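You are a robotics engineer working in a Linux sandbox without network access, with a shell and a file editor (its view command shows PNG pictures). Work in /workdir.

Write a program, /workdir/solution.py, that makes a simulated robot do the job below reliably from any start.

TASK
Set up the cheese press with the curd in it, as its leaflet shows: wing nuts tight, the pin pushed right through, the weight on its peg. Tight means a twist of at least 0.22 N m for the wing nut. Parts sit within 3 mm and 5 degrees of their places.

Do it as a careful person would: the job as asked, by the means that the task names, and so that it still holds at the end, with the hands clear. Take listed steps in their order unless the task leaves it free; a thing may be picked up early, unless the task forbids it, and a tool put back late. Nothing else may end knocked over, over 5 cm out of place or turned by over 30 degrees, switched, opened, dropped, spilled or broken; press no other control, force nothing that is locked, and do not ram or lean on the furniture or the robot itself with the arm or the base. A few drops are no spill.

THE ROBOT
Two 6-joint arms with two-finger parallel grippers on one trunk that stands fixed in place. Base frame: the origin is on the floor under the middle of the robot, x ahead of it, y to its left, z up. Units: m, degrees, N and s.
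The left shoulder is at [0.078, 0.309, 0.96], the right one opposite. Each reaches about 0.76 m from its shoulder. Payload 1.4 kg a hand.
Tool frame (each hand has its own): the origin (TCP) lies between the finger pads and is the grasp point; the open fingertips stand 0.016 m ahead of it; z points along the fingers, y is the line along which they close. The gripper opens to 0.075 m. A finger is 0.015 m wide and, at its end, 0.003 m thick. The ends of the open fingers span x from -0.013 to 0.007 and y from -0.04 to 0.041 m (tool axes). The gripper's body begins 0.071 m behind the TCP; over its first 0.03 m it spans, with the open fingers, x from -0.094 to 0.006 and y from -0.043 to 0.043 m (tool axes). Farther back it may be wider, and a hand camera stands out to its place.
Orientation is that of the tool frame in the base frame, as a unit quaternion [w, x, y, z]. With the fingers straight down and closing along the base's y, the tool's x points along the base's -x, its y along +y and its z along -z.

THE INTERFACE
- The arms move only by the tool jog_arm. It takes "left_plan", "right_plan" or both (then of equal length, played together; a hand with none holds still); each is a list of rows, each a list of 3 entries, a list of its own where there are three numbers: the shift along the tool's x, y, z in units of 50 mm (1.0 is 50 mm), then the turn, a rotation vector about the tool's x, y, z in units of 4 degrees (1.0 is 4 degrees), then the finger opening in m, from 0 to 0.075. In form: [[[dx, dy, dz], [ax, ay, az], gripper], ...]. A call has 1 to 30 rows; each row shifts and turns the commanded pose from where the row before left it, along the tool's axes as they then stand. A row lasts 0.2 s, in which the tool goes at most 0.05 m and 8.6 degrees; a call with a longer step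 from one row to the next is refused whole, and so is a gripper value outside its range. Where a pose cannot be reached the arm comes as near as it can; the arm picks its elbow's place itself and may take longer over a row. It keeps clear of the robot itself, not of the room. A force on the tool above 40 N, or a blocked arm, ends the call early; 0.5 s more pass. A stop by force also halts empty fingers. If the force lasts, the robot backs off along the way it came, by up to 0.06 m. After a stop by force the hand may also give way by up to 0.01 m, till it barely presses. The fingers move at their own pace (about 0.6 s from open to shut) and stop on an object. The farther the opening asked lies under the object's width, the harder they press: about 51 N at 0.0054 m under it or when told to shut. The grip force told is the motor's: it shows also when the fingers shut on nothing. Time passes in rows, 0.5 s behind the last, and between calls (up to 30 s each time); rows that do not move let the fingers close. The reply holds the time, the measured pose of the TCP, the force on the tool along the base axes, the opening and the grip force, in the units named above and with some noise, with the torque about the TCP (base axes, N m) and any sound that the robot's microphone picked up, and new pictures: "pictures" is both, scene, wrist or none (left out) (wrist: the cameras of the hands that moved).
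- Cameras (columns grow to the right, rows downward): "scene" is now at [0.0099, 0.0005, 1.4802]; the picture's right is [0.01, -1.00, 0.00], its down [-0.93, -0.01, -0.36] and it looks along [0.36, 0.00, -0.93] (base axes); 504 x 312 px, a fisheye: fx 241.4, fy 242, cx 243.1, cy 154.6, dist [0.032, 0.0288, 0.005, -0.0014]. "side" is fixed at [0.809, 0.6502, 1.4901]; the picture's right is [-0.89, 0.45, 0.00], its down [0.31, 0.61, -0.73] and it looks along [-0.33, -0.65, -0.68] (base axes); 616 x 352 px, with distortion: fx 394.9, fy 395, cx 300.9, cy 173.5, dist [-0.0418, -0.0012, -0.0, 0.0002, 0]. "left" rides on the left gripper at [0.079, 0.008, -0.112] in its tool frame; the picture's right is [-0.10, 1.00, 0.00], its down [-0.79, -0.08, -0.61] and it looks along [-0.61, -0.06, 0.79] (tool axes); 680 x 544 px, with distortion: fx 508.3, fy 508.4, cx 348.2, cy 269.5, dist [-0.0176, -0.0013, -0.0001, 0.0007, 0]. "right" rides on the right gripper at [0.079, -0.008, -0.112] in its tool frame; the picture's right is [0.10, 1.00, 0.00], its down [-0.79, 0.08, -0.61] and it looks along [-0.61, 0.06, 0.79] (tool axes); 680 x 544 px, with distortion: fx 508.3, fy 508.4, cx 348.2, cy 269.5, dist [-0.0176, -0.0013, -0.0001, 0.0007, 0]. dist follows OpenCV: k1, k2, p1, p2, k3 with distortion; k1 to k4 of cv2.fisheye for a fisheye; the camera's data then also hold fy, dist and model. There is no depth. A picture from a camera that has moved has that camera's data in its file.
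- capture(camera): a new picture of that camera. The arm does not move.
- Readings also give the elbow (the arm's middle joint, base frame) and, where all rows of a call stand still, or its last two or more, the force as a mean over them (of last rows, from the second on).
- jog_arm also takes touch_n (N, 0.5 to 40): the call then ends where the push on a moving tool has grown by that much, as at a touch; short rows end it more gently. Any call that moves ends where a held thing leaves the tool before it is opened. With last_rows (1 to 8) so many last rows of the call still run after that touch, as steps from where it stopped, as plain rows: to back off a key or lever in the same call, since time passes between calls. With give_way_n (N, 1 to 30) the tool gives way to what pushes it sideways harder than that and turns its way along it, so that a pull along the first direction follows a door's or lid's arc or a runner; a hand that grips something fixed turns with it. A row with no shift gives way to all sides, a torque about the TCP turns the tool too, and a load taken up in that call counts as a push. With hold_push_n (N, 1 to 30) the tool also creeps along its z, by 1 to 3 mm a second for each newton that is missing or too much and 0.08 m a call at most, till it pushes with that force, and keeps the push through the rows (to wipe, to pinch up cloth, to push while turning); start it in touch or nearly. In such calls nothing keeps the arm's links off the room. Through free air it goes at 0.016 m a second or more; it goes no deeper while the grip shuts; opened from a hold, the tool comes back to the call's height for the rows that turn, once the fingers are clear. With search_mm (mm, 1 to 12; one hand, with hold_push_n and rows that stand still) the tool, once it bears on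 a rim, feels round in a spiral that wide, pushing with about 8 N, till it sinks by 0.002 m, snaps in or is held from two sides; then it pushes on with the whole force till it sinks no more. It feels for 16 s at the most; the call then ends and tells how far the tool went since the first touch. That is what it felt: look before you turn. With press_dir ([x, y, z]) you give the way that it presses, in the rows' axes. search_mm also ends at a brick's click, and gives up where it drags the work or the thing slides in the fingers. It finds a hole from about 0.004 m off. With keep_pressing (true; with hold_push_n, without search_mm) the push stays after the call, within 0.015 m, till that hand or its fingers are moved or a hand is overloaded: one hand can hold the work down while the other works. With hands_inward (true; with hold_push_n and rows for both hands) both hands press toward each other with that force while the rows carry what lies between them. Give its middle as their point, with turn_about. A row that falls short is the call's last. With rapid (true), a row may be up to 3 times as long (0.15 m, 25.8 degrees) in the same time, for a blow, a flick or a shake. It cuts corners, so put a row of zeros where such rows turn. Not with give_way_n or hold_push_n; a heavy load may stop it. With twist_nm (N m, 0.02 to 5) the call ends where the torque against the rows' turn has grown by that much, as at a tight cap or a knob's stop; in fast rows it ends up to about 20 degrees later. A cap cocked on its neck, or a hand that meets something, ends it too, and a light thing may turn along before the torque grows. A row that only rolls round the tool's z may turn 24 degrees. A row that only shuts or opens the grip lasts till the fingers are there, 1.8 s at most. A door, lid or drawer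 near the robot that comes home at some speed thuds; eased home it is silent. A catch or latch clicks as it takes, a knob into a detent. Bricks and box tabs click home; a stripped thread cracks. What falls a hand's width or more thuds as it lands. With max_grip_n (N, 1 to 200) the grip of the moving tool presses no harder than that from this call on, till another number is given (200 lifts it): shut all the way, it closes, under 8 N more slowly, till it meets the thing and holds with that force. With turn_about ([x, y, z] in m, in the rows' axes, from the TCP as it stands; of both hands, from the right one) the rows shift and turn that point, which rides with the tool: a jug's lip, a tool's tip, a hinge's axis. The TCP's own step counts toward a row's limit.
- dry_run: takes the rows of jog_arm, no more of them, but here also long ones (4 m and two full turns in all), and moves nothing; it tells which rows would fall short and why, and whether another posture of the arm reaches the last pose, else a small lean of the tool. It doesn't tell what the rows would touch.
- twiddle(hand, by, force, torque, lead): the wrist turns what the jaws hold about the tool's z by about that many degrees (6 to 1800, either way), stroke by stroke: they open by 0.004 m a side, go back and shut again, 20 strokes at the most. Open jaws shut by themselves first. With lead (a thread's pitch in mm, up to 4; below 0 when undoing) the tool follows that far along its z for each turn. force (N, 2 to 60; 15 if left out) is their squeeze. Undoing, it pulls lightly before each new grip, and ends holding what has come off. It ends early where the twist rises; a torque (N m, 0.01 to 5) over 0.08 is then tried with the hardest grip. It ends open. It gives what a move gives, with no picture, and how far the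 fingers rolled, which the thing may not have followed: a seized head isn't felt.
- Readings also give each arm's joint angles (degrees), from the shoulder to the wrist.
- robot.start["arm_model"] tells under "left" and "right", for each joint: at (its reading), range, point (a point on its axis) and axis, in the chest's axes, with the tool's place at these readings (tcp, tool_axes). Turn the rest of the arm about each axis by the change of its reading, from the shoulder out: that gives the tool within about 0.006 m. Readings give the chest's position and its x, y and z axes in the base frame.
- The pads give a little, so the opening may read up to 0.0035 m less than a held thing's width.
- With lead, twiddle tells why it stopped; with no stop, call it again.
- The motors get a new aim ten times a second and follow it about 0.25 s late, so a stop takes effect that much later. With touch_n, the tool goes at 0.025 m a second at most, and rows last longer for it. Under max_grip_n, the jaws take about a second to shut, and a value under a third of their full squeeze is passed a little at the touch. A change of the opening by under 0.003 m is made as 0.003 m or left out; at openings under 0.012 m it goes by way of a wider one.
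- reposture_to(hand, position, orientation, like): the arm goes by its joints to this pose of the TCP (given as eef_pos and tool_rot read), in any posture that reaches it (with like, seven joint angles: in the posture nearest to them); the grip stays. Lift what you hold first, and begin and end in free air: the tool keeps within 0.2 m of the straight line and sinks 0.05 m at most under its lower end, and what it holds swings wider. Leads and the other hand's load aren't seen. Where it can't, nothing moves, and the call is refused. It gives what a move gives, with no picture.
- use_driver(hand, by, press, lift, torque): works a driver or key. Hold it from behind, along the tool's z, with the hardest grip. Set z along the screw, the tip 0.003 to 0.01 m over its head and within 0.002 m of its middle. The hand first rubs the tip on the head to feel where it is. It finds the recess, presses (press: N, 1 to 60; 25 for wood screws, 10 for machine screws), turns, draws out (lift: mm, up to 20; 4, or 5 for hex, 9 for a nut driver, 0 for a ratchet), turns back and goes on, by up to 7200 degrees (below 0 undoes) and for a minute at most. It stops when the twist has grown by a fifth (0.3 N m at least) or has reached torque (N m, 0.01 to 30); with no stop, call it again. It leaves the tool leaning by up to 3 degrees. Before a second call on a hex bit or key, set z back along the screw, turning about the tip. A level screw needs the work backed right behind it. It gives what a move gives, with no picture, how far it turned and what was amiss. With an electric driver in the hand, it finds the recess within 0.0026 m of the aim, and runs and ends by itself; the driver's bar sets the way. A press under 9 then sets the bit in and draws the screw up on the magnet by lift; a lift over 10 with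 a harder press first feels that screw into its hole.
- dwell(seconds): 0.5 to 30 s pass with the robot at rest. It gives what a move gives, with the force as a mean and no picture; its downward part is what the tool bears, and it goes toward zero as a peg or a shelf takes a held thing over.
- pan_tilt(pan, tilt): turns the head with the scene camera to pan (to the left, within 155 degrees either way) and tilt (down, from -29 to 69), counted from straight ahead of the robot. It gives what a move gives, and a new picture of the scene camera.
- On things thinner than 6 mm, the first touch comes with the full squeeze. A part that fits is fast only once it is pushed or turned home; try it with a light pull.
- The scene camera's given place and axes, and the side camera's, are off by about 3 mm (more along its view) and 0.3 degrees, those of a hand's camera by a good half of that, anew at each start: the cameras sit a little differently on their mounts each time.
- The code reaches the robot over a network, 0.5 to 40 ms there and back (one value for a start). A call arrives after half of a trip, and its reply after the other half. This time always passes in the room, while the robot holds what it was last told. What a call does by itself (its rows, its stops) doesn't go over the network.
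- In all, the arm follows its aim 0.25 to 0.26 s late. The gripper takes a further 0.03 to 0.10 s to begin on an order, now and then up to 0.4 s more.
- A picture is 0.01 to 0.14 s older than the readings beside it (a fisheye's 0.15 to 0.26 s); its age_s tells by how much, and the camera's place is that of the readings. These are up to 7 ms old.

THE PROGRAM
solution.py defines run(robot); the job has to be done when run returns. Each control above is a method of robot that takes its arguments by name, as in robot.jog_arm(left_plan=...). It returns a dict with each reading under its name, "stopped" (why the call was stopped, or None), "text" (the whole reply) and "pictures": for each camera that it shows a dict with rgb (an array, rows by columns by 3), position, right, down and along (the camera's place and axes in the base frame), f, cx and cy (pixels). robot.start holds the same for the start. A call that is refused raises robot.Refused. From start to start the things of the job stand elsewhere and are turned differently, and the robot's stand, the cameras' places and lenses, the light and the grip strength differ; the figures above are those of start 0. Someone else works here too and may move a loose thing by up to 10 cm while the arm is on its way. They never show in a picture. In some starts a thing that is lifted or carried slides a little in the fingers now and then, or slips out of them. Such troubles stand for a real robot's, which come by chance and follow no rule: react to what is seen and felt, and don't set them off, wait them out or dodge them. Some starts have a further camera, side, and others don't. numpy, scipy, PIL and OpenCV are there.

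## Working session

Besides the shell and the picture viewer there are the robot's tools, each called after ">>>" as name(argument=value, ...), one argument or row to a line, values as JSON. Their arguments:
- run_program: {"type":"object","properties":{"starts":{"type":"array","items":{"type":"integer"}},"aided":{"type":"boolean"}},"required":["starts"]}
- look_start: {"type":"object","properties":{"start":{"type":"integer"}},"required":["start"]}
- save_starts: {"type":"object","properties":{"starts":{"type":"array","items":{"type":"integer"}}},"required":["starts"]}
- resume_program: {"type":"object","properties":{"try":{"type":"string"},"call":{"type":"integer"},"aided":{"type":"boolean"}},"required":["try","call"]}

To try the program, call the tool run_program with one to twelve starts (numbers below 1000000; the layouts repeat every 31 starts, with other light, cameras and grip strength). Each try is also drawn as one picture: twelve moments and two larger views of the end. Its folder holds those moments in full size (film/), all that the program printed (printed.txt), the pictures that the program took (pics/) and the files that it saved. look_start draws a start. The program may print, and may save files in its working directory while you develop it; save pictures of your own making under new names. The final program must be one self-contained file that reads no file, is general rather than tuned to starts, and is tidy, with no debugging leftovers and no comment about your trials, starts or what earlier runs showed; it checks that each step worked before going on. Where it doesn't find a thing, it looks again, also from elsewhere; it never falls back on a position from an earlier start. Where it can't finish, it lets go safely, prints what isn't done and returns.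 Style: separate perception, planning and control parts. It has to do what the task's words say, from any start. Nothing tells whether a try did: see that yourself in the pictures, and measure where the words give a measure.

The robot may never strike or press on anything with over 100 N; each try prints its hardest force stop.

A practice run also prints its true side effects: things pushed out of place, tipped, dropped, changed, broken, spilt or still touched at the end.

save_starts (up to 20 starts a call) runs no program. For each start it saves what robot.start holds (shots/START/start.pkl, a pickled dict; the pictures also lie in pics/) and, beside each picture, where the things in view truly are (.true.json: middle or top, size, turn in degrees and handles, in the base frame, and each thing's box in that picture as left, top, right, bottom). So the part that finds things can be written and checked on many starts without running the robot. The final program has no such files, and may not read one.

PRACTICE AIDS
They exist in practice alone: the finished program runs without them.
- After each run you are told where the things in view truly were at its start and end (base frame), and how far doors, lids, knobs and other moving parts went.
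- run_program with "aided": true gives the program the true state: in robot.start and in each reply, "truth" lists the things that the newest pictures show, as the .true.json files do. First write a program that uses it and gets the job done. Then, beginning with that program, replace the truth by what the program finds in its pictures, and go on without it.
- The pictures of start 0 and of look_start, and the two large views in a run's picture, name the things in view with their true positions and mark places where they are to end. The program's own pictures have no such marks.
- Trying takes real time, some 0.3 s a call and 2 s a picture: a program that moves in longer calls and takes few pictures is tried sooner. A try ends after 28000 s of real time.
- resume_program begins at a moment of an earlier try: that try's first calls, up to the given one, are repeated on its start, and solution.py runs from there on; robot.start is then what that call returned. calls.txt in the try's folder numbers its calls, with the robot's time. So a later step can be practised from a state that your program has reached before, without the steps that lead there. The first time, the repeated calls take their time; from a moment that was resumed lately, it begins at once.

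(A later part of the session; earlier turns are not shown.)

```bash
cd /workdir; cat > src/20_frames.py <<'E'

# ======================================================================================
# Perception
# ======================================================================================

def spread_of(shift_mm, turn_deg):
    return np.r_[np.broadcast_to(shift_mm, 3) * MM, np.broadcast_to(turn_deg, 3) * DEG]


class Error:
    """Small unknown corrections, and how large they are expected to be."""

    def __init__(self, spread):
        self.spread, self.value = np.array(spread, float), np.zeros(len(spread))


class Frame:
    """A pose in a parent's axes, known up to an error about a pivot.

    The parent is None (the room), another Frame, a Posture, or the name of the hand that holds it.
    """

    def __init__(self, guess, spread, parent=None, pivot=(0, 0, 0)):
        self.assume(guess, spread, parent, pivot)

    def assume(self, guess, spread, parent=None, pivot=(0, 0, 0)):
        self.guess, self.error, self.parent, self.pivot = guess, Error(spread), parent, np.array(pivot, float)

    def local(self):
        value = self.error.value
        return shift(value[:3]) @ turn(value[3:], carry(self.guess, self.pivot)) @ self.guess

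    def carrier(self, postures):
        return postures[self.parent] if self.parent in HANDS else self.parent

    def pose(self, postures=None):
        parent = self.carrier(postures)
        return parent.pose(postures) @ self.local() if parent else self.local()

    def levers(self, postures):
        """For each error on the way to the room, the twist that it gives this frame."""
        parent = self.carrier(postures)
        axes = parent.pose(postures)[:3, :3] if parent else np.eye(3)
        pivot = carry(self.pose(postures), self.pivot)
        own = np.block([[axes, np.cross(pivot, axes.T).T], [np.zeros((3, 3)), axes]])
        return [(self.error, own)] + (parent.levers(postures) if parent else [])


class Thing(Frame):
    def __init__(self, kind, guess, spread, parent=None):
        self.kind, self.shape = kind, SHAPES[kind]
        super().__init__(guess, spread, parent, self.shape.middle)

    def assume(self, guess, spread, parent=None, pivot=None):
        super().assume(guess, spread, parent, self.shape.middle if pivot is None else pivot)

    def middle(self, postures=None):
        return carry(self.pose(postures), self.shape.middle)


class Limb:
    """How an arm's true joint angles and its camera's mount differ from what is read."""

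    PLAY = np.array([0.2, 0.05, 0.05, 0.2, 0.3, 0.4]) * DEG
    SAG = np.array([0, 0, 0, 0.47, 0.8, 0]) * DEG
    SLACK = np.array([0, 0, 0, 0.6, 0, 0]) * DEG

    def __init__(self, start, hand):
        self.hand, self.chain = hand, Chain(start, hand)
        self.offsets = Error(np.array([1.5, 0.6, 0.6, 2.5, 2.5, 2.5]) * DEG)
        mount = inverse(read_tool(start, hand)) @ read_camera(start["pictures"][hand])
        self.camera = Frame(mount, spread_of(2, 0.2), hand)

    def bend(self, joints, heading):
        """True minus read angles: fixed offsets, gear play behind the last motion, and sag."""
        centre = carry(self.chain.tool(joints), [-0.04, 0, -0.14])
        load = self.chain.screws(joints).T @ np.r_[-12 * Z, np.cross(centre, -12 * Z)]
        return self.offsets.value - self.PLAY * heading + self.SAG * load + self.SLACK * np.tanh(load / 0.1)


class Posture:
    """An arm as it stood at one reading."""

    def __init__(self, limb, joints, heading, gap):
        self.limb, self.read, self.gap = limb, joints, gap
        self.strain = limb.bend(joints, heading) - limb.offsets.value
        self.error = Error(np.array([0.12, 0.08, 0.08, 0.25, 0.25, 0.3]) * DEG)
        self.known = None, None

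    def joints(self):
        return self.read + self.strain + self.limb.offsets.value + self.error.value

    def pose(self, postures=None):
        joints = self.joints()
        if not np.array_equal(joints, self.known[0]):
            self.known = joints, self.limb.chain.tool(joints)
        return self.known[1]

    def levers(self, postures):
        screws = self.limb.chain.screws(self.joints())
        return [(self.error, screws), (self.limb.offsets, screws)]

    def bodies(self):
        return hand_bodies(self.pose(), self.gap)


def hand_bodies(tool, gap):
    return [(PALM, tool)] + [(FINGERS[side], tool @ shift(Y * side * gap / 2)) for side in FINGERS]


def read_tool(reading, hand):
    w, x, y, z = reading[hand + "_tool_rot"]
    return pose_of(Rotation.from_quat([x, y, z, w]).as_matrix(), reading[hand + "_eef_pos"])


def read_camera(picture):
    axes = np.array([picture["right"], picture["down"], picture["along"]]).T
    return pose_of(Rotation.from_matrix(axes).as_matrix(), picture["position"])

E
cat > src/22_view.py <<'E'

class Lens:
    def __init__(self, picture):
        self.size = np.array(picture["rgb"].shape[1::-1])
        self.focal = np.array([picture["f"], picture.get("fy", picture["f"])])
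        self.centre = np.array([picture["cx"], picture["cy"]])
        self.dist, self.fisheye = np.array(picture.get("dist", np.zeros(5))), picture.get("model") == "fisheye"

    def project(self, points):
        """Pixels of points given in the camera's axes."""
        depth = np.maximum(points[..., 2], MM)
        x, y, k = points[..., 0] / depth, points[..., 1] / depth, self.dist.tolist()
        square = x * x + y * y
        if self.fisheye:
            radius = np.sqrt(square) + 1e-9
            angle = np.arctan(radius)
            square = angle * angle
            scale = angle / radius * (1 + square * (k[0] + square * (k[1] + square * (k[2] + square * k[3]))))
            u, v = x * scale, y * scale
        else:
            square = np.minimum(square, 2)
            scale = 1 + square * (k[0] + square * (k[1] + square * k[4])) + 2 * k[2] * y + 2 * k[3] * x
            u, v = x * scale + k[3] * square, y * scale + k[2] * square
        return np.stack([u, v], axis=-1) * self.focal + self.centre

    def shows(self, pixels, border=3):
        return np.all((pixels > border) & (pixels < self.size - 1 - border), axis=-1)


def sample(image, pixels, method=cv2.INTER_LINEAR):
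    rows = np.asarray(pixels, np.float32).reshape(-1, pixels.shape[-2], 2)
    return cv2.remap(image, rows, None, method).reshape(pixels.shape[:-1] + image.shape[2:])


def outline(shape, eye):
    """Points and tangents of the edges that face an eye, and for rim edges the way out of the shape."""
    points, tangents, first, second = shape.edges.transpose(1, 0, 2)
    facing = [np.sum(normal * (eye - points), axis=1) > 0 for normal in (first, second)]
    out = unit(first + second) * (facing[0] ^ facing[1])[:, None]
    keep = facing[0] | facing[1]
    centres, axes, radii = shape.stations[:, :3], shape.stations[:, 3:6], shape.stations[:, 6:]
    sideways = np.cross(axes, eye - centres)
    sine = np.abs(radii) / np.maximum(norm(sideways)[:, None], 1e-6)
    sideways, seen = unit(sideways), sine[:, 0] < 1
    spokes = np.sign(radii) * sideways * np.sqrt(1 - sine.clip(max=1) ** 2) + np.cross(sideways, axes) * sine
    return (np.vstack([points[keep], (centres + spokes * np.abs(radii))[seen]]),
            np.vstack([tangents[keep], axes[seen]]), np.vstack([out[keep], spokes[seen]]))


def in_sight(points, eye, bodies, grow):
    clear = np.ones(len(points), bool)
    for shape, pose in bodies:
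        back = inverse(pose)
        start = carry(back, points)
        clear &= ~shape.crossed(start, carry(back, eye) - start, grow)
    return clear


class View:
    """A picture, the camera that took it and the arms as they stood."""

    FAINT = 0.018

    def __init__(self, picture, camera, postures):
        self.lens, self.camera, self.postures = Lens(picture), camera, dict(postures)
        self.rgb = np.asarray(picture["rgb"])
        tone = cv2.GaussianBlur(np.log(self.rgb.astype(np.float32) + 25), (0, 0), 0.6)
        tone = tone @ np.float32([[0.4, 1.0, 0.35], [0.45, -1.0, 0.35], [0.15, 0, -0.7]])
        dx, dy = (cv2.Scharr(tone, cv2.CV_32F, *order) / 32 for order in ((1, 0), (0, 1)))
        xx, xy, yy = np.sum(dx * dx, axis=2), np.sum(dx * dy, axis=2), np.sum(dy * dy, axis=2)
        self.slopes = np.dstack([xx + yy, xx - yy, 2 * xy])

    def pose(self):
        return self.camera.pose(self.postures)

    def project(self, points):
        return self.lens.project(carry(inverse(self.pose()), points))

    def unhidden(self, points, things, held_by=None):
        """Which points neither a thing nor a hand covers."""
        eye = self.pose()[:3, 3]
        clear = in_sight(points, eye, [(t.shape, t.pose(self.postures)) for t in things], -0.4 * MM)
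        for hand, posture in self.postures.items():
            clear &= in_sight(points, eye, posture.bodies(), (0.3 if hand == held_by else 2) * MM)
        return clear

    def edges_of(self, thing, things):
        """The thing's visible edge points, their pixels and their normals in the picture."""
        pose = thing.pose(self.postures)
        points, tangents, _ = outline(thing.shape, carry(inverse(pose), self.pose()[:3, 3]))
        points, tangents = carry(pose, points), spin(pose, tangents)
        pixels = self.project(points)
        keep = self.lens.shows(pixels)
        keep[keep] = self.unhidden(points[keep], {thing, *things}, thing.parent)
        along = self.project(points[keep] + tangents[keep] * MM) - pixels[keep]
        return points[keep], pixels[keep], unit(along[:, ::-1] * [1, -1]), norm(along)

    def edges_near(self, pixels, normals, reach):
        """Offsets and clearness of the four best edges across each normal."""
        steps = np.arange(-reach - 1, reach + 2)
        slopes = sample(self.slopes, pixels[:, None] + steps[:, None] * normals[:, None], cv2.INTER_CUBIC)
        doubled = np.c_[normals[:, 0] ** 2 - normals[:, 1] ** 2, 2 * normals[:, 0] * normals[:, 1]]
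        across = np.sum(slopes[..., 1:] * doubled[:, None], axis=2)
        power = np.sqrt(np.maximum(slopes[..., 0] + across, 0) / 2)
        before, here, after = power[:, :-2], power[:, 1:-1], power[:, 2:]
        aligned = np.clip(2.5 * across / (np.abs(slopes[..., 0]) + 1e-9) - 1.2, 0, 1)[:, 1:-1]
        clear = here ** 2 / (here ** 2 + self.FAINT ** 2) * aligned * ((here > before) & (here >= after))
        offsets = steps[1:-1] + np.clip((after - before) / (2 * (2 * here - before - after) + 1e-9), -0.5, 0.5)
        best = np.argsort(-clear, axis=1)[:, :4]
        return np.take_along_axis(offsets, best, 1), np.take_along_axis(clear, best, 1)


class Match:
    """The edges of one thing in one view, with the picture's edges near them."""

    def __init__(self, view, thing, things, reach):
        self.view, self.thing = view, thing
        self.points, pixels, normals, stretch = view.edges_of(thing, things)
        self.weights = np.minimum(1, stretch * thing.shape.step / MM / 6)
        if self.weights.sum() < 6:
            return
        self.offsets, self.clear = view.edges_near(pixels, normals, reach)
        moved = view.project(self.points + 0.1 * MM * np.eye(3)[:, None]) - pixels
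        slope = np.sum(moved * normals, axis=2).T / (0.1 * MM)
        self.rows = np.hstack([slope, np.cross(self.points, slope)])

    def pull(self, moved, width):
        """Where each edge point is drawn to, and how surely."""
        near = self.clear * np.exp(-0.5 * ((self.offsets - moved[:, None]) / width) ** 2)
        total = near.sum(axis=1)
        return np.sum(near * self.offsets, axis=1) / (total + 1e-9), total / (total + 0.15)

    def support(self):
        return np.average(np.max(self.clear * np.exp(-0.5 * (self.offsets / 1.3) ** 2), axis=1), weights=self.weights)


def matches_of(views, seen, things, reach):
    matches = [Match(view, thing, things, reach) for view in views for thing in seen]
    return [match for match in matches if match.weights.sum() >= 6]


def adjust(views, seen, free, things=(), reaches=(8, 4, 3)):
    """Changes the free errors till the edges of the seen things lie on those in the views."""
    ends = np.cumsum([len(error.value) for error in free])
    slots = {error: slice(end - len(error.value), end) for error, end in zip(free, ends)}
    stiffness = np.concatenate([error.spread for error in free]) ** -2
    for reach in reaches:
        matches, rows = matches_of(views, seen, things, reach), []
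        for match in matches:
            twist = np.zeros((6, ends[-1]))
            for sign, frame in ((1, match.thing), (-1, match.view.camera)):
                for error, lever in frame.levers(match.view.postures):
                    if error in slots:
                        twist[:, slots[error]] += sign * lever
            rows.append(twist)
        value, step = np.concatenate([error.value for error in free]), np.zeros(ends[-1])
        for width in np.geomspace(reach / 2, max(0.8, reach / 5), 6):
            normal, drive = np.diag(stiffness), -stiffness * value
            for match, twist in zip(matches, rows):
                target, sure = match.pull(match.rows @ (twist @ step), width)
                weights = match.weights * sure * min(1, 80 / match.weights.sum()) / max(1, width / 2) ** 2
                weighted = match.rows.T * weights
                normal += twist.T @ (weighted @ match.rows) @ twist
                drive += twist.T @ (weighted @ target)
            step = np.linalg.solve(normal, drive)
        for error in free:
            error.value = error.value + step[slots[error]]
    return np.linalg.inv(normal)

E
python3 - <<'E'
import re
s=open('/workdir/src/00_head.py').read()
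s=s.replace("self.solids, self.holes, step = solids, holes, step * MM\n","self.solids, self.step, step = solids, step * MM, step * MM\n")
open('/workdir/src/00_head.py','w').write(s)
E
cat src/*.py > dev/lib.py
cat > dev/viz.py <<'E'
from lib import *
import pickle
np.set_printoptions(suppress=True,precision=2,linewidth=170)
def overlay(view,seen,things=(),centre=None,half=None,size=400,flip=True,label='',dots=True,hand=False):
    """crop around 3D centre (half in m) or whole picture"""
    img=view.rgb[...,::-1]
    if centre is None:
        s=size/img.shape[1]; uv=np.array([img.shape[1]/2,img.shape[0]/2]); H=int(img.shape[0]*s)
    else:
        uv=view.project(np.array([centre]))[0]; r=half*view.lens.focal[0]/norm(view.pose()[:3,3]-centre); s=size/(2*r); H=size
    f=-1 if flip and not view.lens.fisheye else 1
    A=np.array([[f*s,0,size/2-f*s*uv[0]],[0,f*s,H/2-f*s*uv[1]]])
    im=cv2.warpAffine(np.ascontiguousarray(img),A,(size,H),flags=cv2.INTER_CUBIC)
    def dot(px,c):
        for p in px@A[:,:2].T+A[:,2]: cv2.circle(im,(int(p[0]*16),int(p[1]*16)),16,c,-1,cv2.LINE_AA,4)
    if dots:
      for t in seen:
        P,px,n,_=view.edges_of(t,things)
        if not len(P): continue
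        o,c=view.edges_near(px,n,3); good=np.max(c*(np.abs(o)<1),axis=1)>0.2
        dot(px[good],(255,60,0)); dot(px[~good],(255,0,255))
    if hand:
        for p in view.postures.values():
            for sh,T in p.bodies():
                P=outline(sh,carry(inverse(T),view.pose()[:3,3]))[0]; dot(view.project(carry(T,P)).clip(-1e3,2e3),(0,255,255))
    cv2.putText(im,label,(3,15),0,0.5,(0,255,255),1)
    return im
def sheet(ims,n,path='/workdir/tmp/a.png'):
    h=max(i.shape[0] for i in ims); w=max(i.shape[1] for i in ims)
    ims=[cv2.copyMakeBorder(i,0,h-i.shape[0],0,w-i.shape[1],0) for i in ims]
    while len(ims)%n: ims.append(ims[0]*0)
    cv2.imwrite(path,np.vstack([np.hstack(ims[i:i+n]) for i in range(0,len(ims),n)]))
KIND={'cheese press base':'base','whey dish':'dish','cheese mould':'mould','cheese curd':'curd','round follower':'follower','press pillar':'pillar','press bridge':'bridge','press plunger':'plunger','press lever':'lever','pivot pin':'pin','iron weight':'weight','wing nut':'nut','lever board':'board','curd board':'board'}
E
cat > tmp/dims0.py <<'E'
import sys; sys.path[:0]=['dev','tmp']
import xlib
from viz import *
from truth import load
V,_=pickle.load(open('tmp/ba.pkl','rb'))
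st=pickle.load(open('shots/4/start.pkl','rb'))
L={h:Limb(st,h) for h in HANDS}
class Fixed(Frame):
    def bodies(s): return hand_bodies(s.pose(),s.gap)
views=[]
for v in V:
    if v['nin']<40: continue
    h=v['h']; T=pose_of(v['R'],v['P']+[-0.005,0.008,0])
    p=Fixed(T@inverse(L[h].camera.guess),spread_of(1,0.15)); p.gap=v['r'][h+'_finger_gap']
    views.append(View(v['r']['pictures'][h],L[h].camera,{h:p})); views[-1].own=p
del V
things=[]
for t in load(4):
    k=KIND[t['name']]; R=rotation(Z*t['yaw']*DEG); c=np.array(t['centre'])
    if k=='board': R=R@rotation(Z*np.pi/2); c[2]=0.745
    if k=='pin': R=R@rotation(X*np.pi/2)
    if k=='weight': R=rotation(np.array([0.2,-0.2,0]))
    things.append(Thing(k,pose_of(R,c)@shift(-SHAPES[k].middle),spread_of([3,3,0.5],[0.3,0.3,2]) if k!='weight' else spread_of(3,15)))
def best(t,n,maxd=0.45):
    c=[]
    for v in views:
        d=norm(v.pose()[:3,3]-t.middle())
        if d<maxd and v.lens.shows(v.project(t.middle()[None]),20)[0] and v.unhidden(t.middle()[None],[])[0]: c.append((d,v))
    return [v for d,v in sorted(c,key=lambda x:x[0])[:n]]
if __name__=='__main__':
    print(len(views))
    ims=[]
    for t in things:
        if t.kind=='board': continue
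        vs=best(t,8); adjust(vs,[t],[t.error],things,(14,8,4))
        print(t.kind,t.error.value/spread_of(1,1),np.array([m.support() for m in matches_of(vs,[t],things,3)]))
        ims+=[overlay(v,[t],things,t.middle(),t.shape.reach*1.1,270,label=t.kind) for v in vs[:4:3]]
    sheet(ims,6)
E
time python3 tmp/dims0.py
```

```text
Traceback (most recent call last):
  File "/workdir/tmp/dims0.py", line 15, in <module>
    views.append(View(v['r']['pictures'][h],L[h].camera,{h:p})); views[-1].own=p
                      ~~~~~~^^^^^^^^^^^^
KeyError: 'pictures'

real	0m0.625s
user	0m0.570s
sys	0m0.219s
```

View /workdir/tmp/a.png

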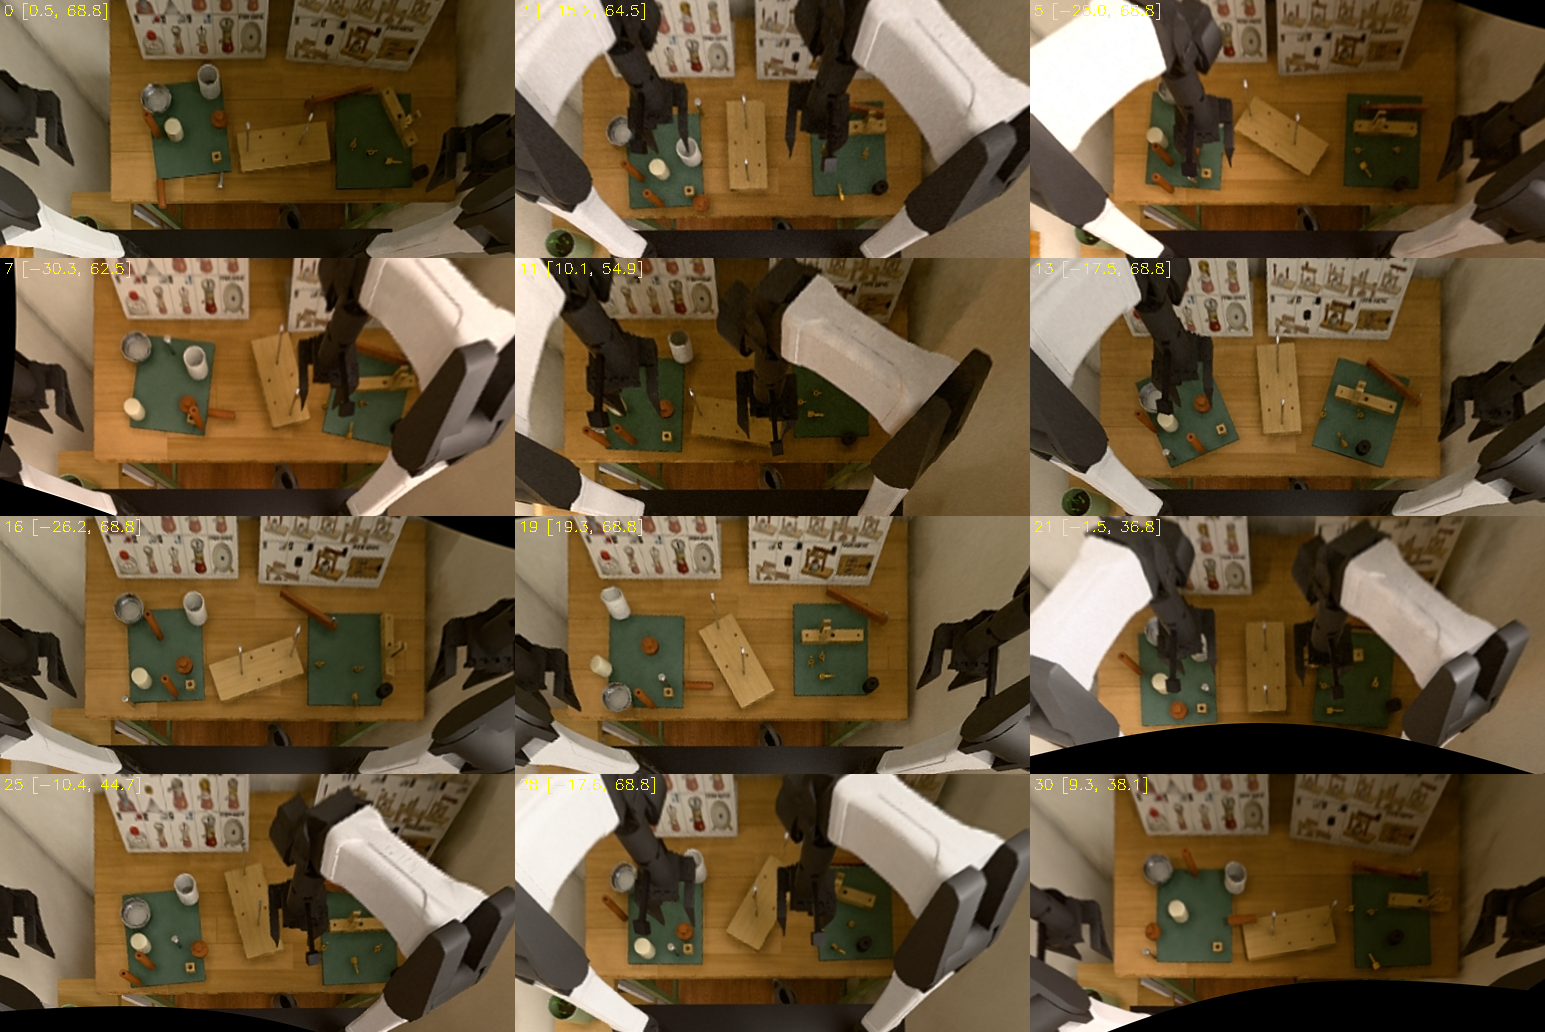

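```bash
cd /workdir; rm tmp/a.png; sed -i "s/View(v\['r'\]\['pictures'\]\[h\]/View(dict(st['pictures'][h],rgb=v['cam'].rgb)/" tmp/dims0.py; time python3 tmp/dims0.py
```

```text
75
base [0. 0. 0. 0. 0. 0.] []
dish [0. 0. 0. 0. 0. 0.] []
mould [0. 0. 0. 0. 0. 0.] []
curd [0. 0. 0. 0. 0. 0.] []
follower [0. 0. 0. 0. 0. 0.] []
pillar [0. 0. 0. 0. 0. 0.] []
pillar [0. 0. 0. 0. 0. 0.] []
bridge [0. 0. 0. 0. 0. 0.] []
plunger [0. 0. 0. 0. 0. 0.] []
lever [0. 0. 0. 0. 0. 0.] []
pin [0. 0. 0. 0. 0. 0.] []
weight [0. 0. 0. 0. 0. 0.] []
nut [0. 0. 0. 0. 0. 0.] []
nut [0. 0. 0. 0. 0. 0.] []Traceback (most recent call last):
  File "/workdir/tmp/dims0.py", line 38, in <module>
    sheet(ims,6)
    ~~~~~^^^^^^^
  File "/workdir/dev/viz.py", line 29, in sheet
    h=max(i.shape[0] for i in ims); w=max(i.shape[1] for i in ims)
ValueError: max() iterable argument is empty

real	0m2.296s
user	0m2.170s
sys	0m0.328s
```

View /workdir/tmp/a.png

```text
The path /workdir/tmp/a.png does not exist. Please provide a valid path.
```

```bash
cd /workdir; python3 - <<'E'
s=open('/workdir/src/22_view.py').read()
s=s.replace("""    clear = np.ones(len(points), bool)
    for shape, pose in bodies:
        back = inverse(pose)
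        start = carry(back, points)
        clear &= ~shape.crossed(start, carry(back, eye) - start, grow)
""","""    clear, rays = np.ones(len(points), bool), eye - points - 0.045 * unit(eye - points)
    for shape, pose in bodies:
        back = inverse(pose)
        clear &= ~shape.crossed(carry(back, points), spin(back, rays), grow)
""")
open('/workdir/src/22_view.py','w').write(s)
E
cat src/*.py > dev/lib.py; time python3 tmp/dims0.py
```

```text
75
base [-3.35  5.66  2.06  0.1   0.08  0.52] [0.44 0.45 0.48 0.52 0.44 0.49 0.53 0.45]
dish [-8.66  6.36 -0.07  0.3   0.27 -0.12] [0.58 0.71 0.67 0.78 0.73 0.76 0.75]
mould [-7.57  5.7  -0.42 -0.08  0.18 -0.04] [0.74 0.75 0.73 0.65 0.71 0.72 0.73 0.65]
curd [-7.96  2.17 -2.86  0.07  0.41  0.11] [0.41 0.79 0.74 0.76 0.7  0.85 0.75 0.69]
follower [-7.99  3.97 -0.25 -0.16  0.68 -0.03] [0.68 0.68 0.68 0.78 0.74 0.74 0.69 0.56]
pillar [-7.07  4.17 -0.45 -0.22 -0.24 -0.  ] [0.7  0.77 0.64 0.7  0.71 0.73 0.78 0.84]
pillar [-1.69 -0.11 -0.49  1.58  1.87  0.1 ] [0.17 0.19 0.16 0.14 0.45 0.15 0.44 0.08]
bridge [-0.67  7.89  1.29 -0.5  -0.33  0.43] [0.65 0.66 0.71 0.75 0.61 0.74 0.63 0.64]
plunger [-4.87  1.05 -2.31  0.22  0.62  0.25] [0.27 0.26 0.28 0.28 0.27 0.4  0.35 0.08]
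lever [-4.48 -0.38  0.48 -0.65 -0.52  0.72] [0.83 0.87 0.81 0.74 0.86 0.92 0.86 0.91]
pin [-0.7   5.07  1.41  0.01  0.01 -0.08] [0.71 0.73 0.68]
weight [0. 0. 0. 0. 0. 0.] []
nut [-1.35  1.79  1.02  0.03 -0.24  0.78] [0.25 0.18 0.12 0.3  0.21 0.24 0.23 0.32]
nut [-1.63  2.79 -0.17 -0.08 -0.1   2.43] [0.26 0.18 0.22 0.18 0.22 0.23 0.2  0.25]
real	0m3.490s
user	0m3.362s
sys	0m0.332s
```

View /workdir/tmp/a.png

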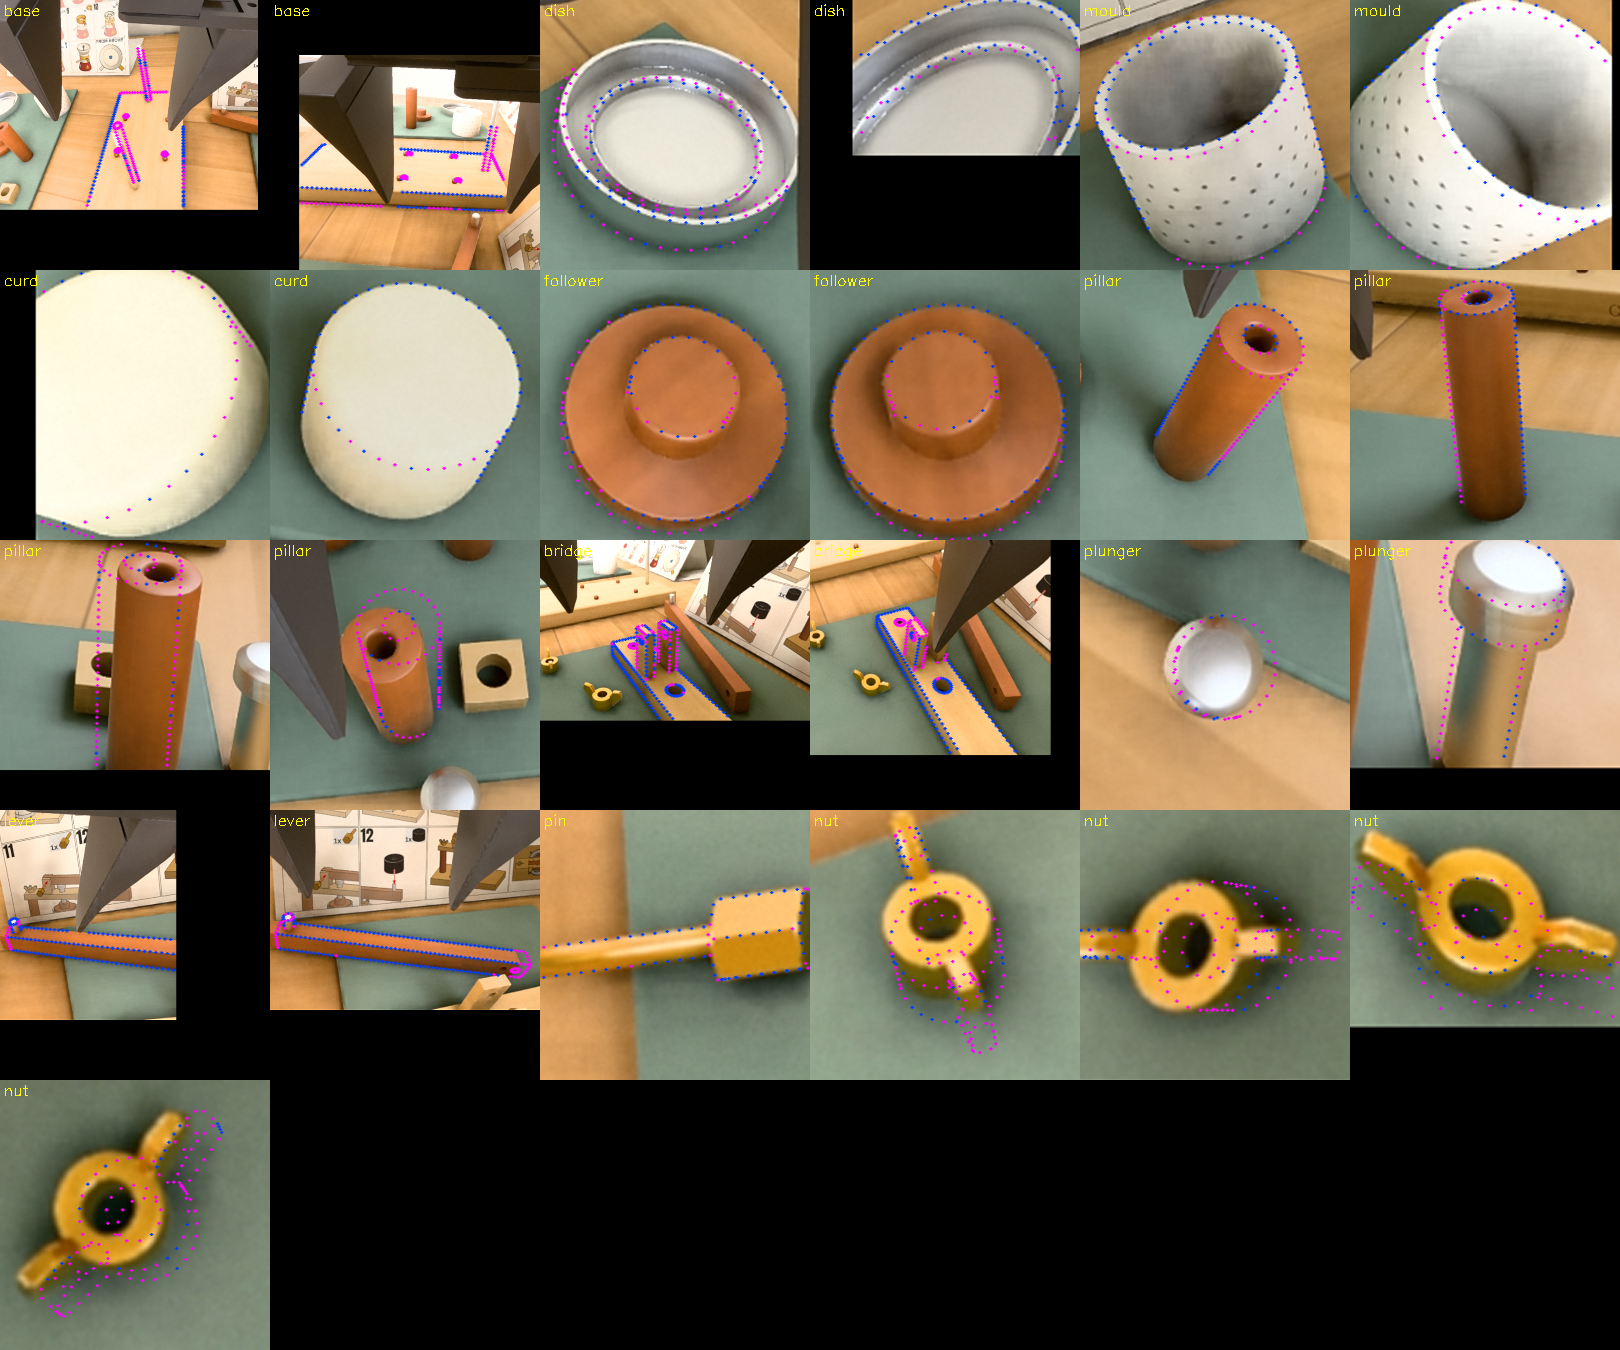

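```bash
cd /workdir; sed -i "s/T=pose_of(v\['R'\],v\['P'\]+\[-0.005,0.008,0\])/T=turn(-0.013*Z,[0.47,0,0])@pose_of(v['R'],v['P']+[-0.0008,0.0038,0])/" tmp/dims0.py
cat > tmp/dims.py <<'E'
import sys; sys.path[:0]=['dev','tmp']
from dims0 import *
from scipy.spatial import cKDTree
def wing(side,d):
    o=((7,d['w0']),(d['wx'],d['w1']),(d['wx'],d['w2']),(d['wx3'],d['w3']),(7,d['w4']))
    return Hull([(side*x,y,z) for x,z in o for y in both(d['wt'])],'brass')
B={
'base':(dict(l=150,w=65,h=25,r0=-125,r1=45,rd=8,rt=155,sx=38,sy=38,px=-40,sd=7,sh=6),lambda d:Shape([box(both(d['l']),both(d['w']),(0,d['h']),'pale')]+[Tube(d['rd'],d['h'],d['rt'],at=(x,0,0)) for x in (d['r0'],d['r1'])]+[Tube(d['sd'],d['h'],d['h']+d['sh'],'red',at=(d['px']+x,y,0)) for x,y in grid(both(d['sx']),both(d['sy']))],step=5)),
'board':(dict(l=160,w=130,h=10),lambda d:Shape([box(both(d['l']),both(d['w']),(0,d['h']),'green')],step=10)),
'dish':(dict(D=100,h=18,b=95,rD=73,rb=70,rh=7,f=2),lambda d:Shape([Tube(d['D'],0,d['h'],'steel',bore=d['b']),Tube(d['b'],0,d['f'],'steel'),Tube(d['rD'],d['f'],d['rh'],'steel',bore=d['rb'])],step=5)),
'mould':(dict(D=67,h=52,b=60,f=3),lambda d:Shape([Tube(d['D'],0,d['h'],'white',bore=d['b']),Tube(d['b'],0,d['f'],bore=d['b']-1)],step=4)),
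'curd':(dict(D=54,h=40),lambda d:Shape([Tube(d['D'],0,d['h'],'cream')])),
'follower':(dict(D=58,h=12,k=26,H=26),lambda d:Shape([Tube(d['D'],0,d['h'],'red'),Tube(d['k'],d['h'],d['H'],'red')],step=3)),
'pillar':(dict(D=26,h=92,b=10),lambda d:Shape([Tube(d['D'],0,d['h'],'red',bore=d['b'])],step=3)),
'bridge':(dict(l=104,w=19,h=16,cx=-32,cw=10,ci=8,co=16,H=61,hx=85,hd=10,cd=15,pd=7,pz=52,px=-32),lambda d:Shape([box(both(d['l']),both(d['w']),(0,d['h']),'pale')]+[box((d['cx']-d['cw'],d['cx']+d['cw']),(d['ci']*s,d['co']*s),(d['h'],d['H']),'pale') for s in (1,-1)],[Tube(D,0,d['h'],at=(x,0,0)) for x,D in ((-d['hx'],d['hd']),(0,d['cd']),(d['hx'],d['hd']))]+[Tube(d['pd'],*e,at=(d['px'],0,d['pz']),axis=Y) for e in((-d['co'],-d['ci']),(d['ci'],d['co']))],step=3)),
'nut':(dict(D=17,h=11,b=8.5,wt=1.75,w0=3,w1=8,w2=16,w3=18,w4=11,wx=18.5,wx3=15),lambda d:Shape([Tube(d['D'],0,d['h'],'brass',bore=d['b']),wing(1,d),wing(-1,d)],step=1.5)),
'plunger':(dict(s=13,a=48,D=22,b=55.5,t=17,H=58),lambda d:Shape([Tube(d['s'],0,d['a']),Tube(d['D'],d['a'],d['b'],'steel'),Tube(d['t'],d['b'],d['H'],'steel')],step=2)),
'lever':(dict(l=115,w=7,h=22,pd=8,H=38,px=105,hd=7,hx=-105,hz=11),lambda d:Shape([box(both(d['l']),both(d['w']),(0,d['h']),'red'),Tube(d['pd'],d['h'],d['H'],'steel',at=(d['px'],0,0))],[Tube(d['hd'],-d['w'],d['w'],at=(d['hx'],0,d['hz']),axis=Y)],step=3)),
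'pin':(dict(r=9.2,h=18,s=6,l=37),lambda d:Shape([Hull([(d['r']*np.cos(a),d['r']*np.sin(a),z) for a in np.arange(6)*60*DEG for z in (0,d['h'])],'brass'),Tube(d['s'],-d['l'],0,'brass')],step=2)),
'weight':(dict(D=44,h=28,b=10),lambda d:Shape([Tube(d['D'],0,d['h'],'dark',bore=d['b'])],step=3)),
'holder':(dict(l=15,h=16,b=15),lambda d:Shape([box(both(d['l']),both(d['l']),(0,d['h']),'pale')],[Tube(d['b'],0,d['h'])],step=2)),
}
def dimfit(kind,ts,viewsets,reaches=(6,4,3,3,2,2),sig=2.0):
    d,build=B[kind]; d0=dict(d); keys=list(d)
    for reach in reaches:
        sh=build(d)
        for t in ts: t.shape=sh
        alt=[build({**d,k:d[k]+0.01}) for k in keys]
        allv=list({v for vs in viewsets for v in vs})
        free=[t.error for t in ts]+[v.own.error for v in allv]
        nd=len(keys); ends=nd+np.cumsum([6]*len(free)); slot={e:slice(x-6,x) for e,x in zip(free,ends)}
        stiff=np.r_[np.full(nd,sig),np.concatenate([e.spread for e in free])]**-2.
        val=np.r_[[d[k]-d0[k] for k in keys],np.concatenate([e.value for e in free])]
        M=[]
        for t,vs in zip(ts,viewsets):
          for m in matches_of(vs,[t],things,reach):
            T=t.pose(m.view.postures); eye=carry(inverse(T),m.view.pose()[:3,3]); P=carry(inverse(T),m.points); J=np.zeros((len(P),ends[-1]))
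            for i,a in enumerate(alt):
                Q=outline(a,eye)[0]; dist,idx=cKDTree(Q).query(P); dP=(Q[idx]-P)*(dist<5e-5)[:,None]/0.01
                J[:,i]=np.sum(spin(T,dP)*m.rows[:,:3],axis=1)
            for sg,f in ((1,t),(-1,m.view.camera)):
                for e,lv in f.levers(m.view.postures):
                    if e in slot: J[:,slot[e]]+=sg*m.rows@lv
            M.append((m,J))
        step=np.zeros(ends[-1])
        for width in np.geomspace(reach/2,0.8,6):
            N=np.diag(stiff); b=-stiff*val
            for m,J in M:
                tg,su=m.pull(J@step,width); w=m.weights*su; N+=(J.T*w)@J; b+=(J.T*w)@tg
            step=np.linalg.solve(N,b)
        for i,k in enumerate(keys): d[k]+=step[i]
        for e in free: e.value=e.value+step[slot[e]]
    sd=np.sqrt(np.diag(np.linalg.inv(N)))
    for t in ts: t.shape=build(d)
    print(kind,len(M),' '.join('%s=%.2f(%.2f)'%(k,d[k],s) for k,s in zip(keys,sd)),'sup %.2f'%np.mean([m.support() for m,J in M]),ts[0].error.value/spread_of(1,1))
if __name__=='__main__':
    for v in views: v.own.error.spread=spread_of(0.5,0.08)
    for t in things:
        t.error.spread=spread_of([2,2,0.3],[0.1,0.1,2]) if t.kind!='weight' else spread_of(3,15)
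    ims=[]
    for kind in sys.argv[1:] or B:
        ts=[t for t in things if t.kind==kind]
        if not ts: continue
        vss=[best(t,16 if kind not in('base','board','bridge','lever') else 30,0.5) for t in ts]
        if not vss[0]: continue
        for t,vs in zip(ts,vss): adjust(vs,[t],[t.error],things,(10,6))
        dimfit(kind,ts,vss)
        t=ts[0]; vs=vss[0]
        if kind!='board': ims+=[overlay(v,[t],things,t.middle(),min(t.shape.reach*1.1,0.12),320,label=t.kind) for v in (vs[1],vs[len(vs)//2])]
    sheet(ims,5)
E
rm tmp/a.png; time python3 tmp/dims.py
```

```text
base 23 l=149.26(0.09) w=64.68(0.04) h=22.02(0.06) r0=-123.04(0.11) r1=44.44(0.11) rd=7.51(0.06) rt=155.02(0.18) sx=38.98(0.09) sy=39.14(0.14) px=-39.44(0.13) sd=-0.05(0.16) sh=5.42(0.24) sup 0.74 [ 0.39  0.64  3.52  0.07  0.06 -0.16]
board 24 l=159.83(0.18) w=129.73(0.12) h=6.63(0.20) sup 0.91 [ 0.35  3.47  0.78 -0.02  0.07 -0.13]
dish 8 D=99.08(0.15) h=20.33(0.13) b=93.84(0.15) rD=70.04(0.21) rb=69.62(0.24) rh=10.41(0.14) f=2.00(2.00) sup 0.85 [-0.98 -0.23 -0.79  0.01  0.13 -0.01]
mould 16 D=67.11(0.09) h=50.32(0.09) b=59.54(0.10) f=3.11(0.19) sup 0.74 [ 0.12 -0.12  0.51  0.07  0.09  0.02]
curd 9 D=53.71(0.09) h=37.55(0.20) sup 0.76 [ 0.82 -0.69 -0.18  0.03 -0.02  0.  ]
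follower 16 D=57.76(0.08) h=9.97(0.12) k=27.71(0.08) H=23.59(0.13) sup 0.91 [ 0.34 -0.2   0.72  0.09 -0.01  0.  ]
pillar 32 D=25.59(0.03) h=90.58(0.12) b=9.24(0.06) sup 0.92 [ 0.37 -0.02  0.19  0.06  0.   -0.01]
bridge 12 l=103.82(0.12) w=19.11(0.03) h=15.28(0.07) cx=-34.80(0.07) cw=10.94(0.03) ci=7.61(0.04) co=15.46(0.04) H=60.29(0.12) hx=87.81(0.11) hd=8.73(0.08) cd=14.61(0.06) pd=6.22(0.11) pz=49.76(0.13) px=-34.83(0.10) sup 0.92 [ 0.43  3.33  0.59 -0.03  0.06 -0.07]
nut 25 D=17.03(0.06) h=10.05(0.11) b=8.16(0.08) wt=1.64(0.03) w0=-0.77(0.28) w1=11.25(0.23) w2=16.76(0.29) w3=17.42(0.18) w4=11.41(0.20) wx=17.23(0.08) wx3=16.95(0.12) sup 0.66 [ 0.63  3.17  0.55  0.07 -0.03  0.2 ]
plunger 13 s=13.62(0.11) a=45.28(0.29) D=21.74(0.06) b=54.59(0.25) t=21.76(0.06) H=54.61(0.25) sup 0.77 [ 1.1   0.42  0.33 -0.06 -0.02  0.  ]
lever 18 l=114.16(0.12) w=7.04(0.02) h=21.30(0.07) pd=6.14(0.19) H=37.11(0.25) px=104.30(0.18) hd=6.12(0.17) hx=-102.33(0.16) hz=10.89(0.14) sup 0.88 [-0.34  2.39  0.29 -0.06  0.03  0.18]
pin 5 r=9.35(0.08) h=17.50(0.19) s=5.91(0.13) l=36.28(0.26) sup 0.73 [ 0.72  2.93  0.44  0.02  0.05 -0.54]
real	0m15.103s
user	0m21.051s
sys	0m0.348s
```

```bash
cd /workdir; sed -i "s/r0=-125,r1=45,rd=8,rt=155,sx=38,sy=38,px=-40,sd=7,sh=6/r0=-128,r1=48,rd=8,rt=155,sx=39,sy=39,px=-40,sd=8,sh=7/; s/cx=-32,cw=10,ci=8,co=16,H=61,hx=85,hd=10,cd=15,pd=7,pz=52,px=-32/cx=-35,cw=11,ci=7.5,co=15.5,H=61,hx=88,hd=9,cd=15,pd=6.4,pz=50,px=-35/" tmp/dims.py; cat > tmp/d2.py <<'E'
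import sys; sys.path[:0]=['dev','tmp']
from dims import *
for v in views: v.own.error.spread=spread_of(0.5,0.08)
ims=[]
t=things[0]; t.error.spread=spread_of([2,2,2],[0.1,0.1,2]); t.shape=B['base'][1](B['base'][0]); vs=best(t,30,0.5)
adjust(vs,[t],[t.error],things,(10,6)); dimfit('base',[t],[vs])
def near(P,n,t):
    c=[(norm(v.pose()[:3,3]-P),i) for i,v in enumerate(views) if v.lens.shows(v.project(P[None]),25)[0] and v.unhidden(P[None],[])[0]]
    return [views[i] for _,i in sorted(c)[:n]]
for loc,half in (((48,0,148),0.018),((-128,0,148),0.018),((-1,39,28),0.012),((48,0,28),0.02),((150,65,15),0.03)):
    P=carry(t.pose(),np.array(loc)*MM)
    ims+=[overlay(v,[t],things,P,half,260) for v in near(P,2,t)]
for kind,locs in (('nut',[((0,0,9),0.022)]),('pin',[((0,0,-30),0.012)]),('lever',[((105,0,30),0.018)]),('plunger',[((0,0,30),0.035)]),('dish',[((0,0,9),0.055)])):
    t=[t for t in things if t.kind==kind][0]; t.error.spread=spread_of([2,2,1],[0.1,0.1,2]); vs=best(t,16,0.5)
    adjust(vs,[t],[t.error],things,(10,6)); dimfit(kind,[t],[vs])
    for loc,half in locs:
        P=carry(t.pose(),np.array(loc)*MM); n=near(P,12,t)
        n.sort(key=lambda v:abs(unit(v.pose()[:3,3]-P)[2]))
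        ims+=[overlay(v,[t],things,P,half,260,dots=(i==0)) for i,v in enumerate(n[:3 if kind in('nut','plunger','dish') else 2])]
sheet(ims,6)
E
python3 tmp/d2.py
```

```text
base 23 l=150.32(0.10) w=64.41(0.04) h=22.12(0.06) r0=-124.04(0.11) r1=51.25(0.10) rd=7.78(0.04) rt=149.58(0.14) sx=38.71(0.06) sy=38.66(0.06) px=-36.46(0.09) sd=7.45(0.07) sh=6.32(0.07) sup 0.79 [-1.55  0.95  5.03 -0.05  0.11 -0.24]
nut 14 D=16.93(0.09) h=9.98(0.16) b=8.10(0.12) wt=1.62(0.05) w0=-0.11(0.65) w1=10.67(0.36) w2=16.49(0.31) w3=16.90(0.27) w4=11.03(0.28) wx=17.16(0.16) wx3=17.08(0.20) sup 0.64 [ 0.51  2.89  1.47  0.04 -0.02  0.28]
pin 5 r=9.33(0.08) h=17.48(0.19) s=5.89(0.13) l=36.20(0.25) sup 0.73 [ 0.77  2.91  1.11  0.02  0.05 -0.55]
lever 16 l=114.15(0.15) w=7.03(0.02) h=21.29(0.08) pd=6.22(0.20) H=37.00(0.27) px=104.26(0.19) hd=6.13(0.17) hx=-102.32(0.18) hz=10.87(0.14) sup 0.88 [-0.42  2.39  0.48 -0.05  0.03  0.17]
plunger 14 s=13.63(0.11) a=44.95(0.33) D=21.69(0.07) b=54.24(0.30) t=21.71(0.06) H=54.26(0.30) sup 0.77 [ 1.03  0.48  1.04 -0.05  0.    0.  ]
dish 8 D=99.72(0.14) h=15.90(0.15) b=94.45(0.15) rD=70.52(0.54) rb=70.04(1.09) rh=5.88(0.15) f=2.00(2.00) sup 0.85 [ 0.71  0.71  1.41 -0.01  0.14  0.02]
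```

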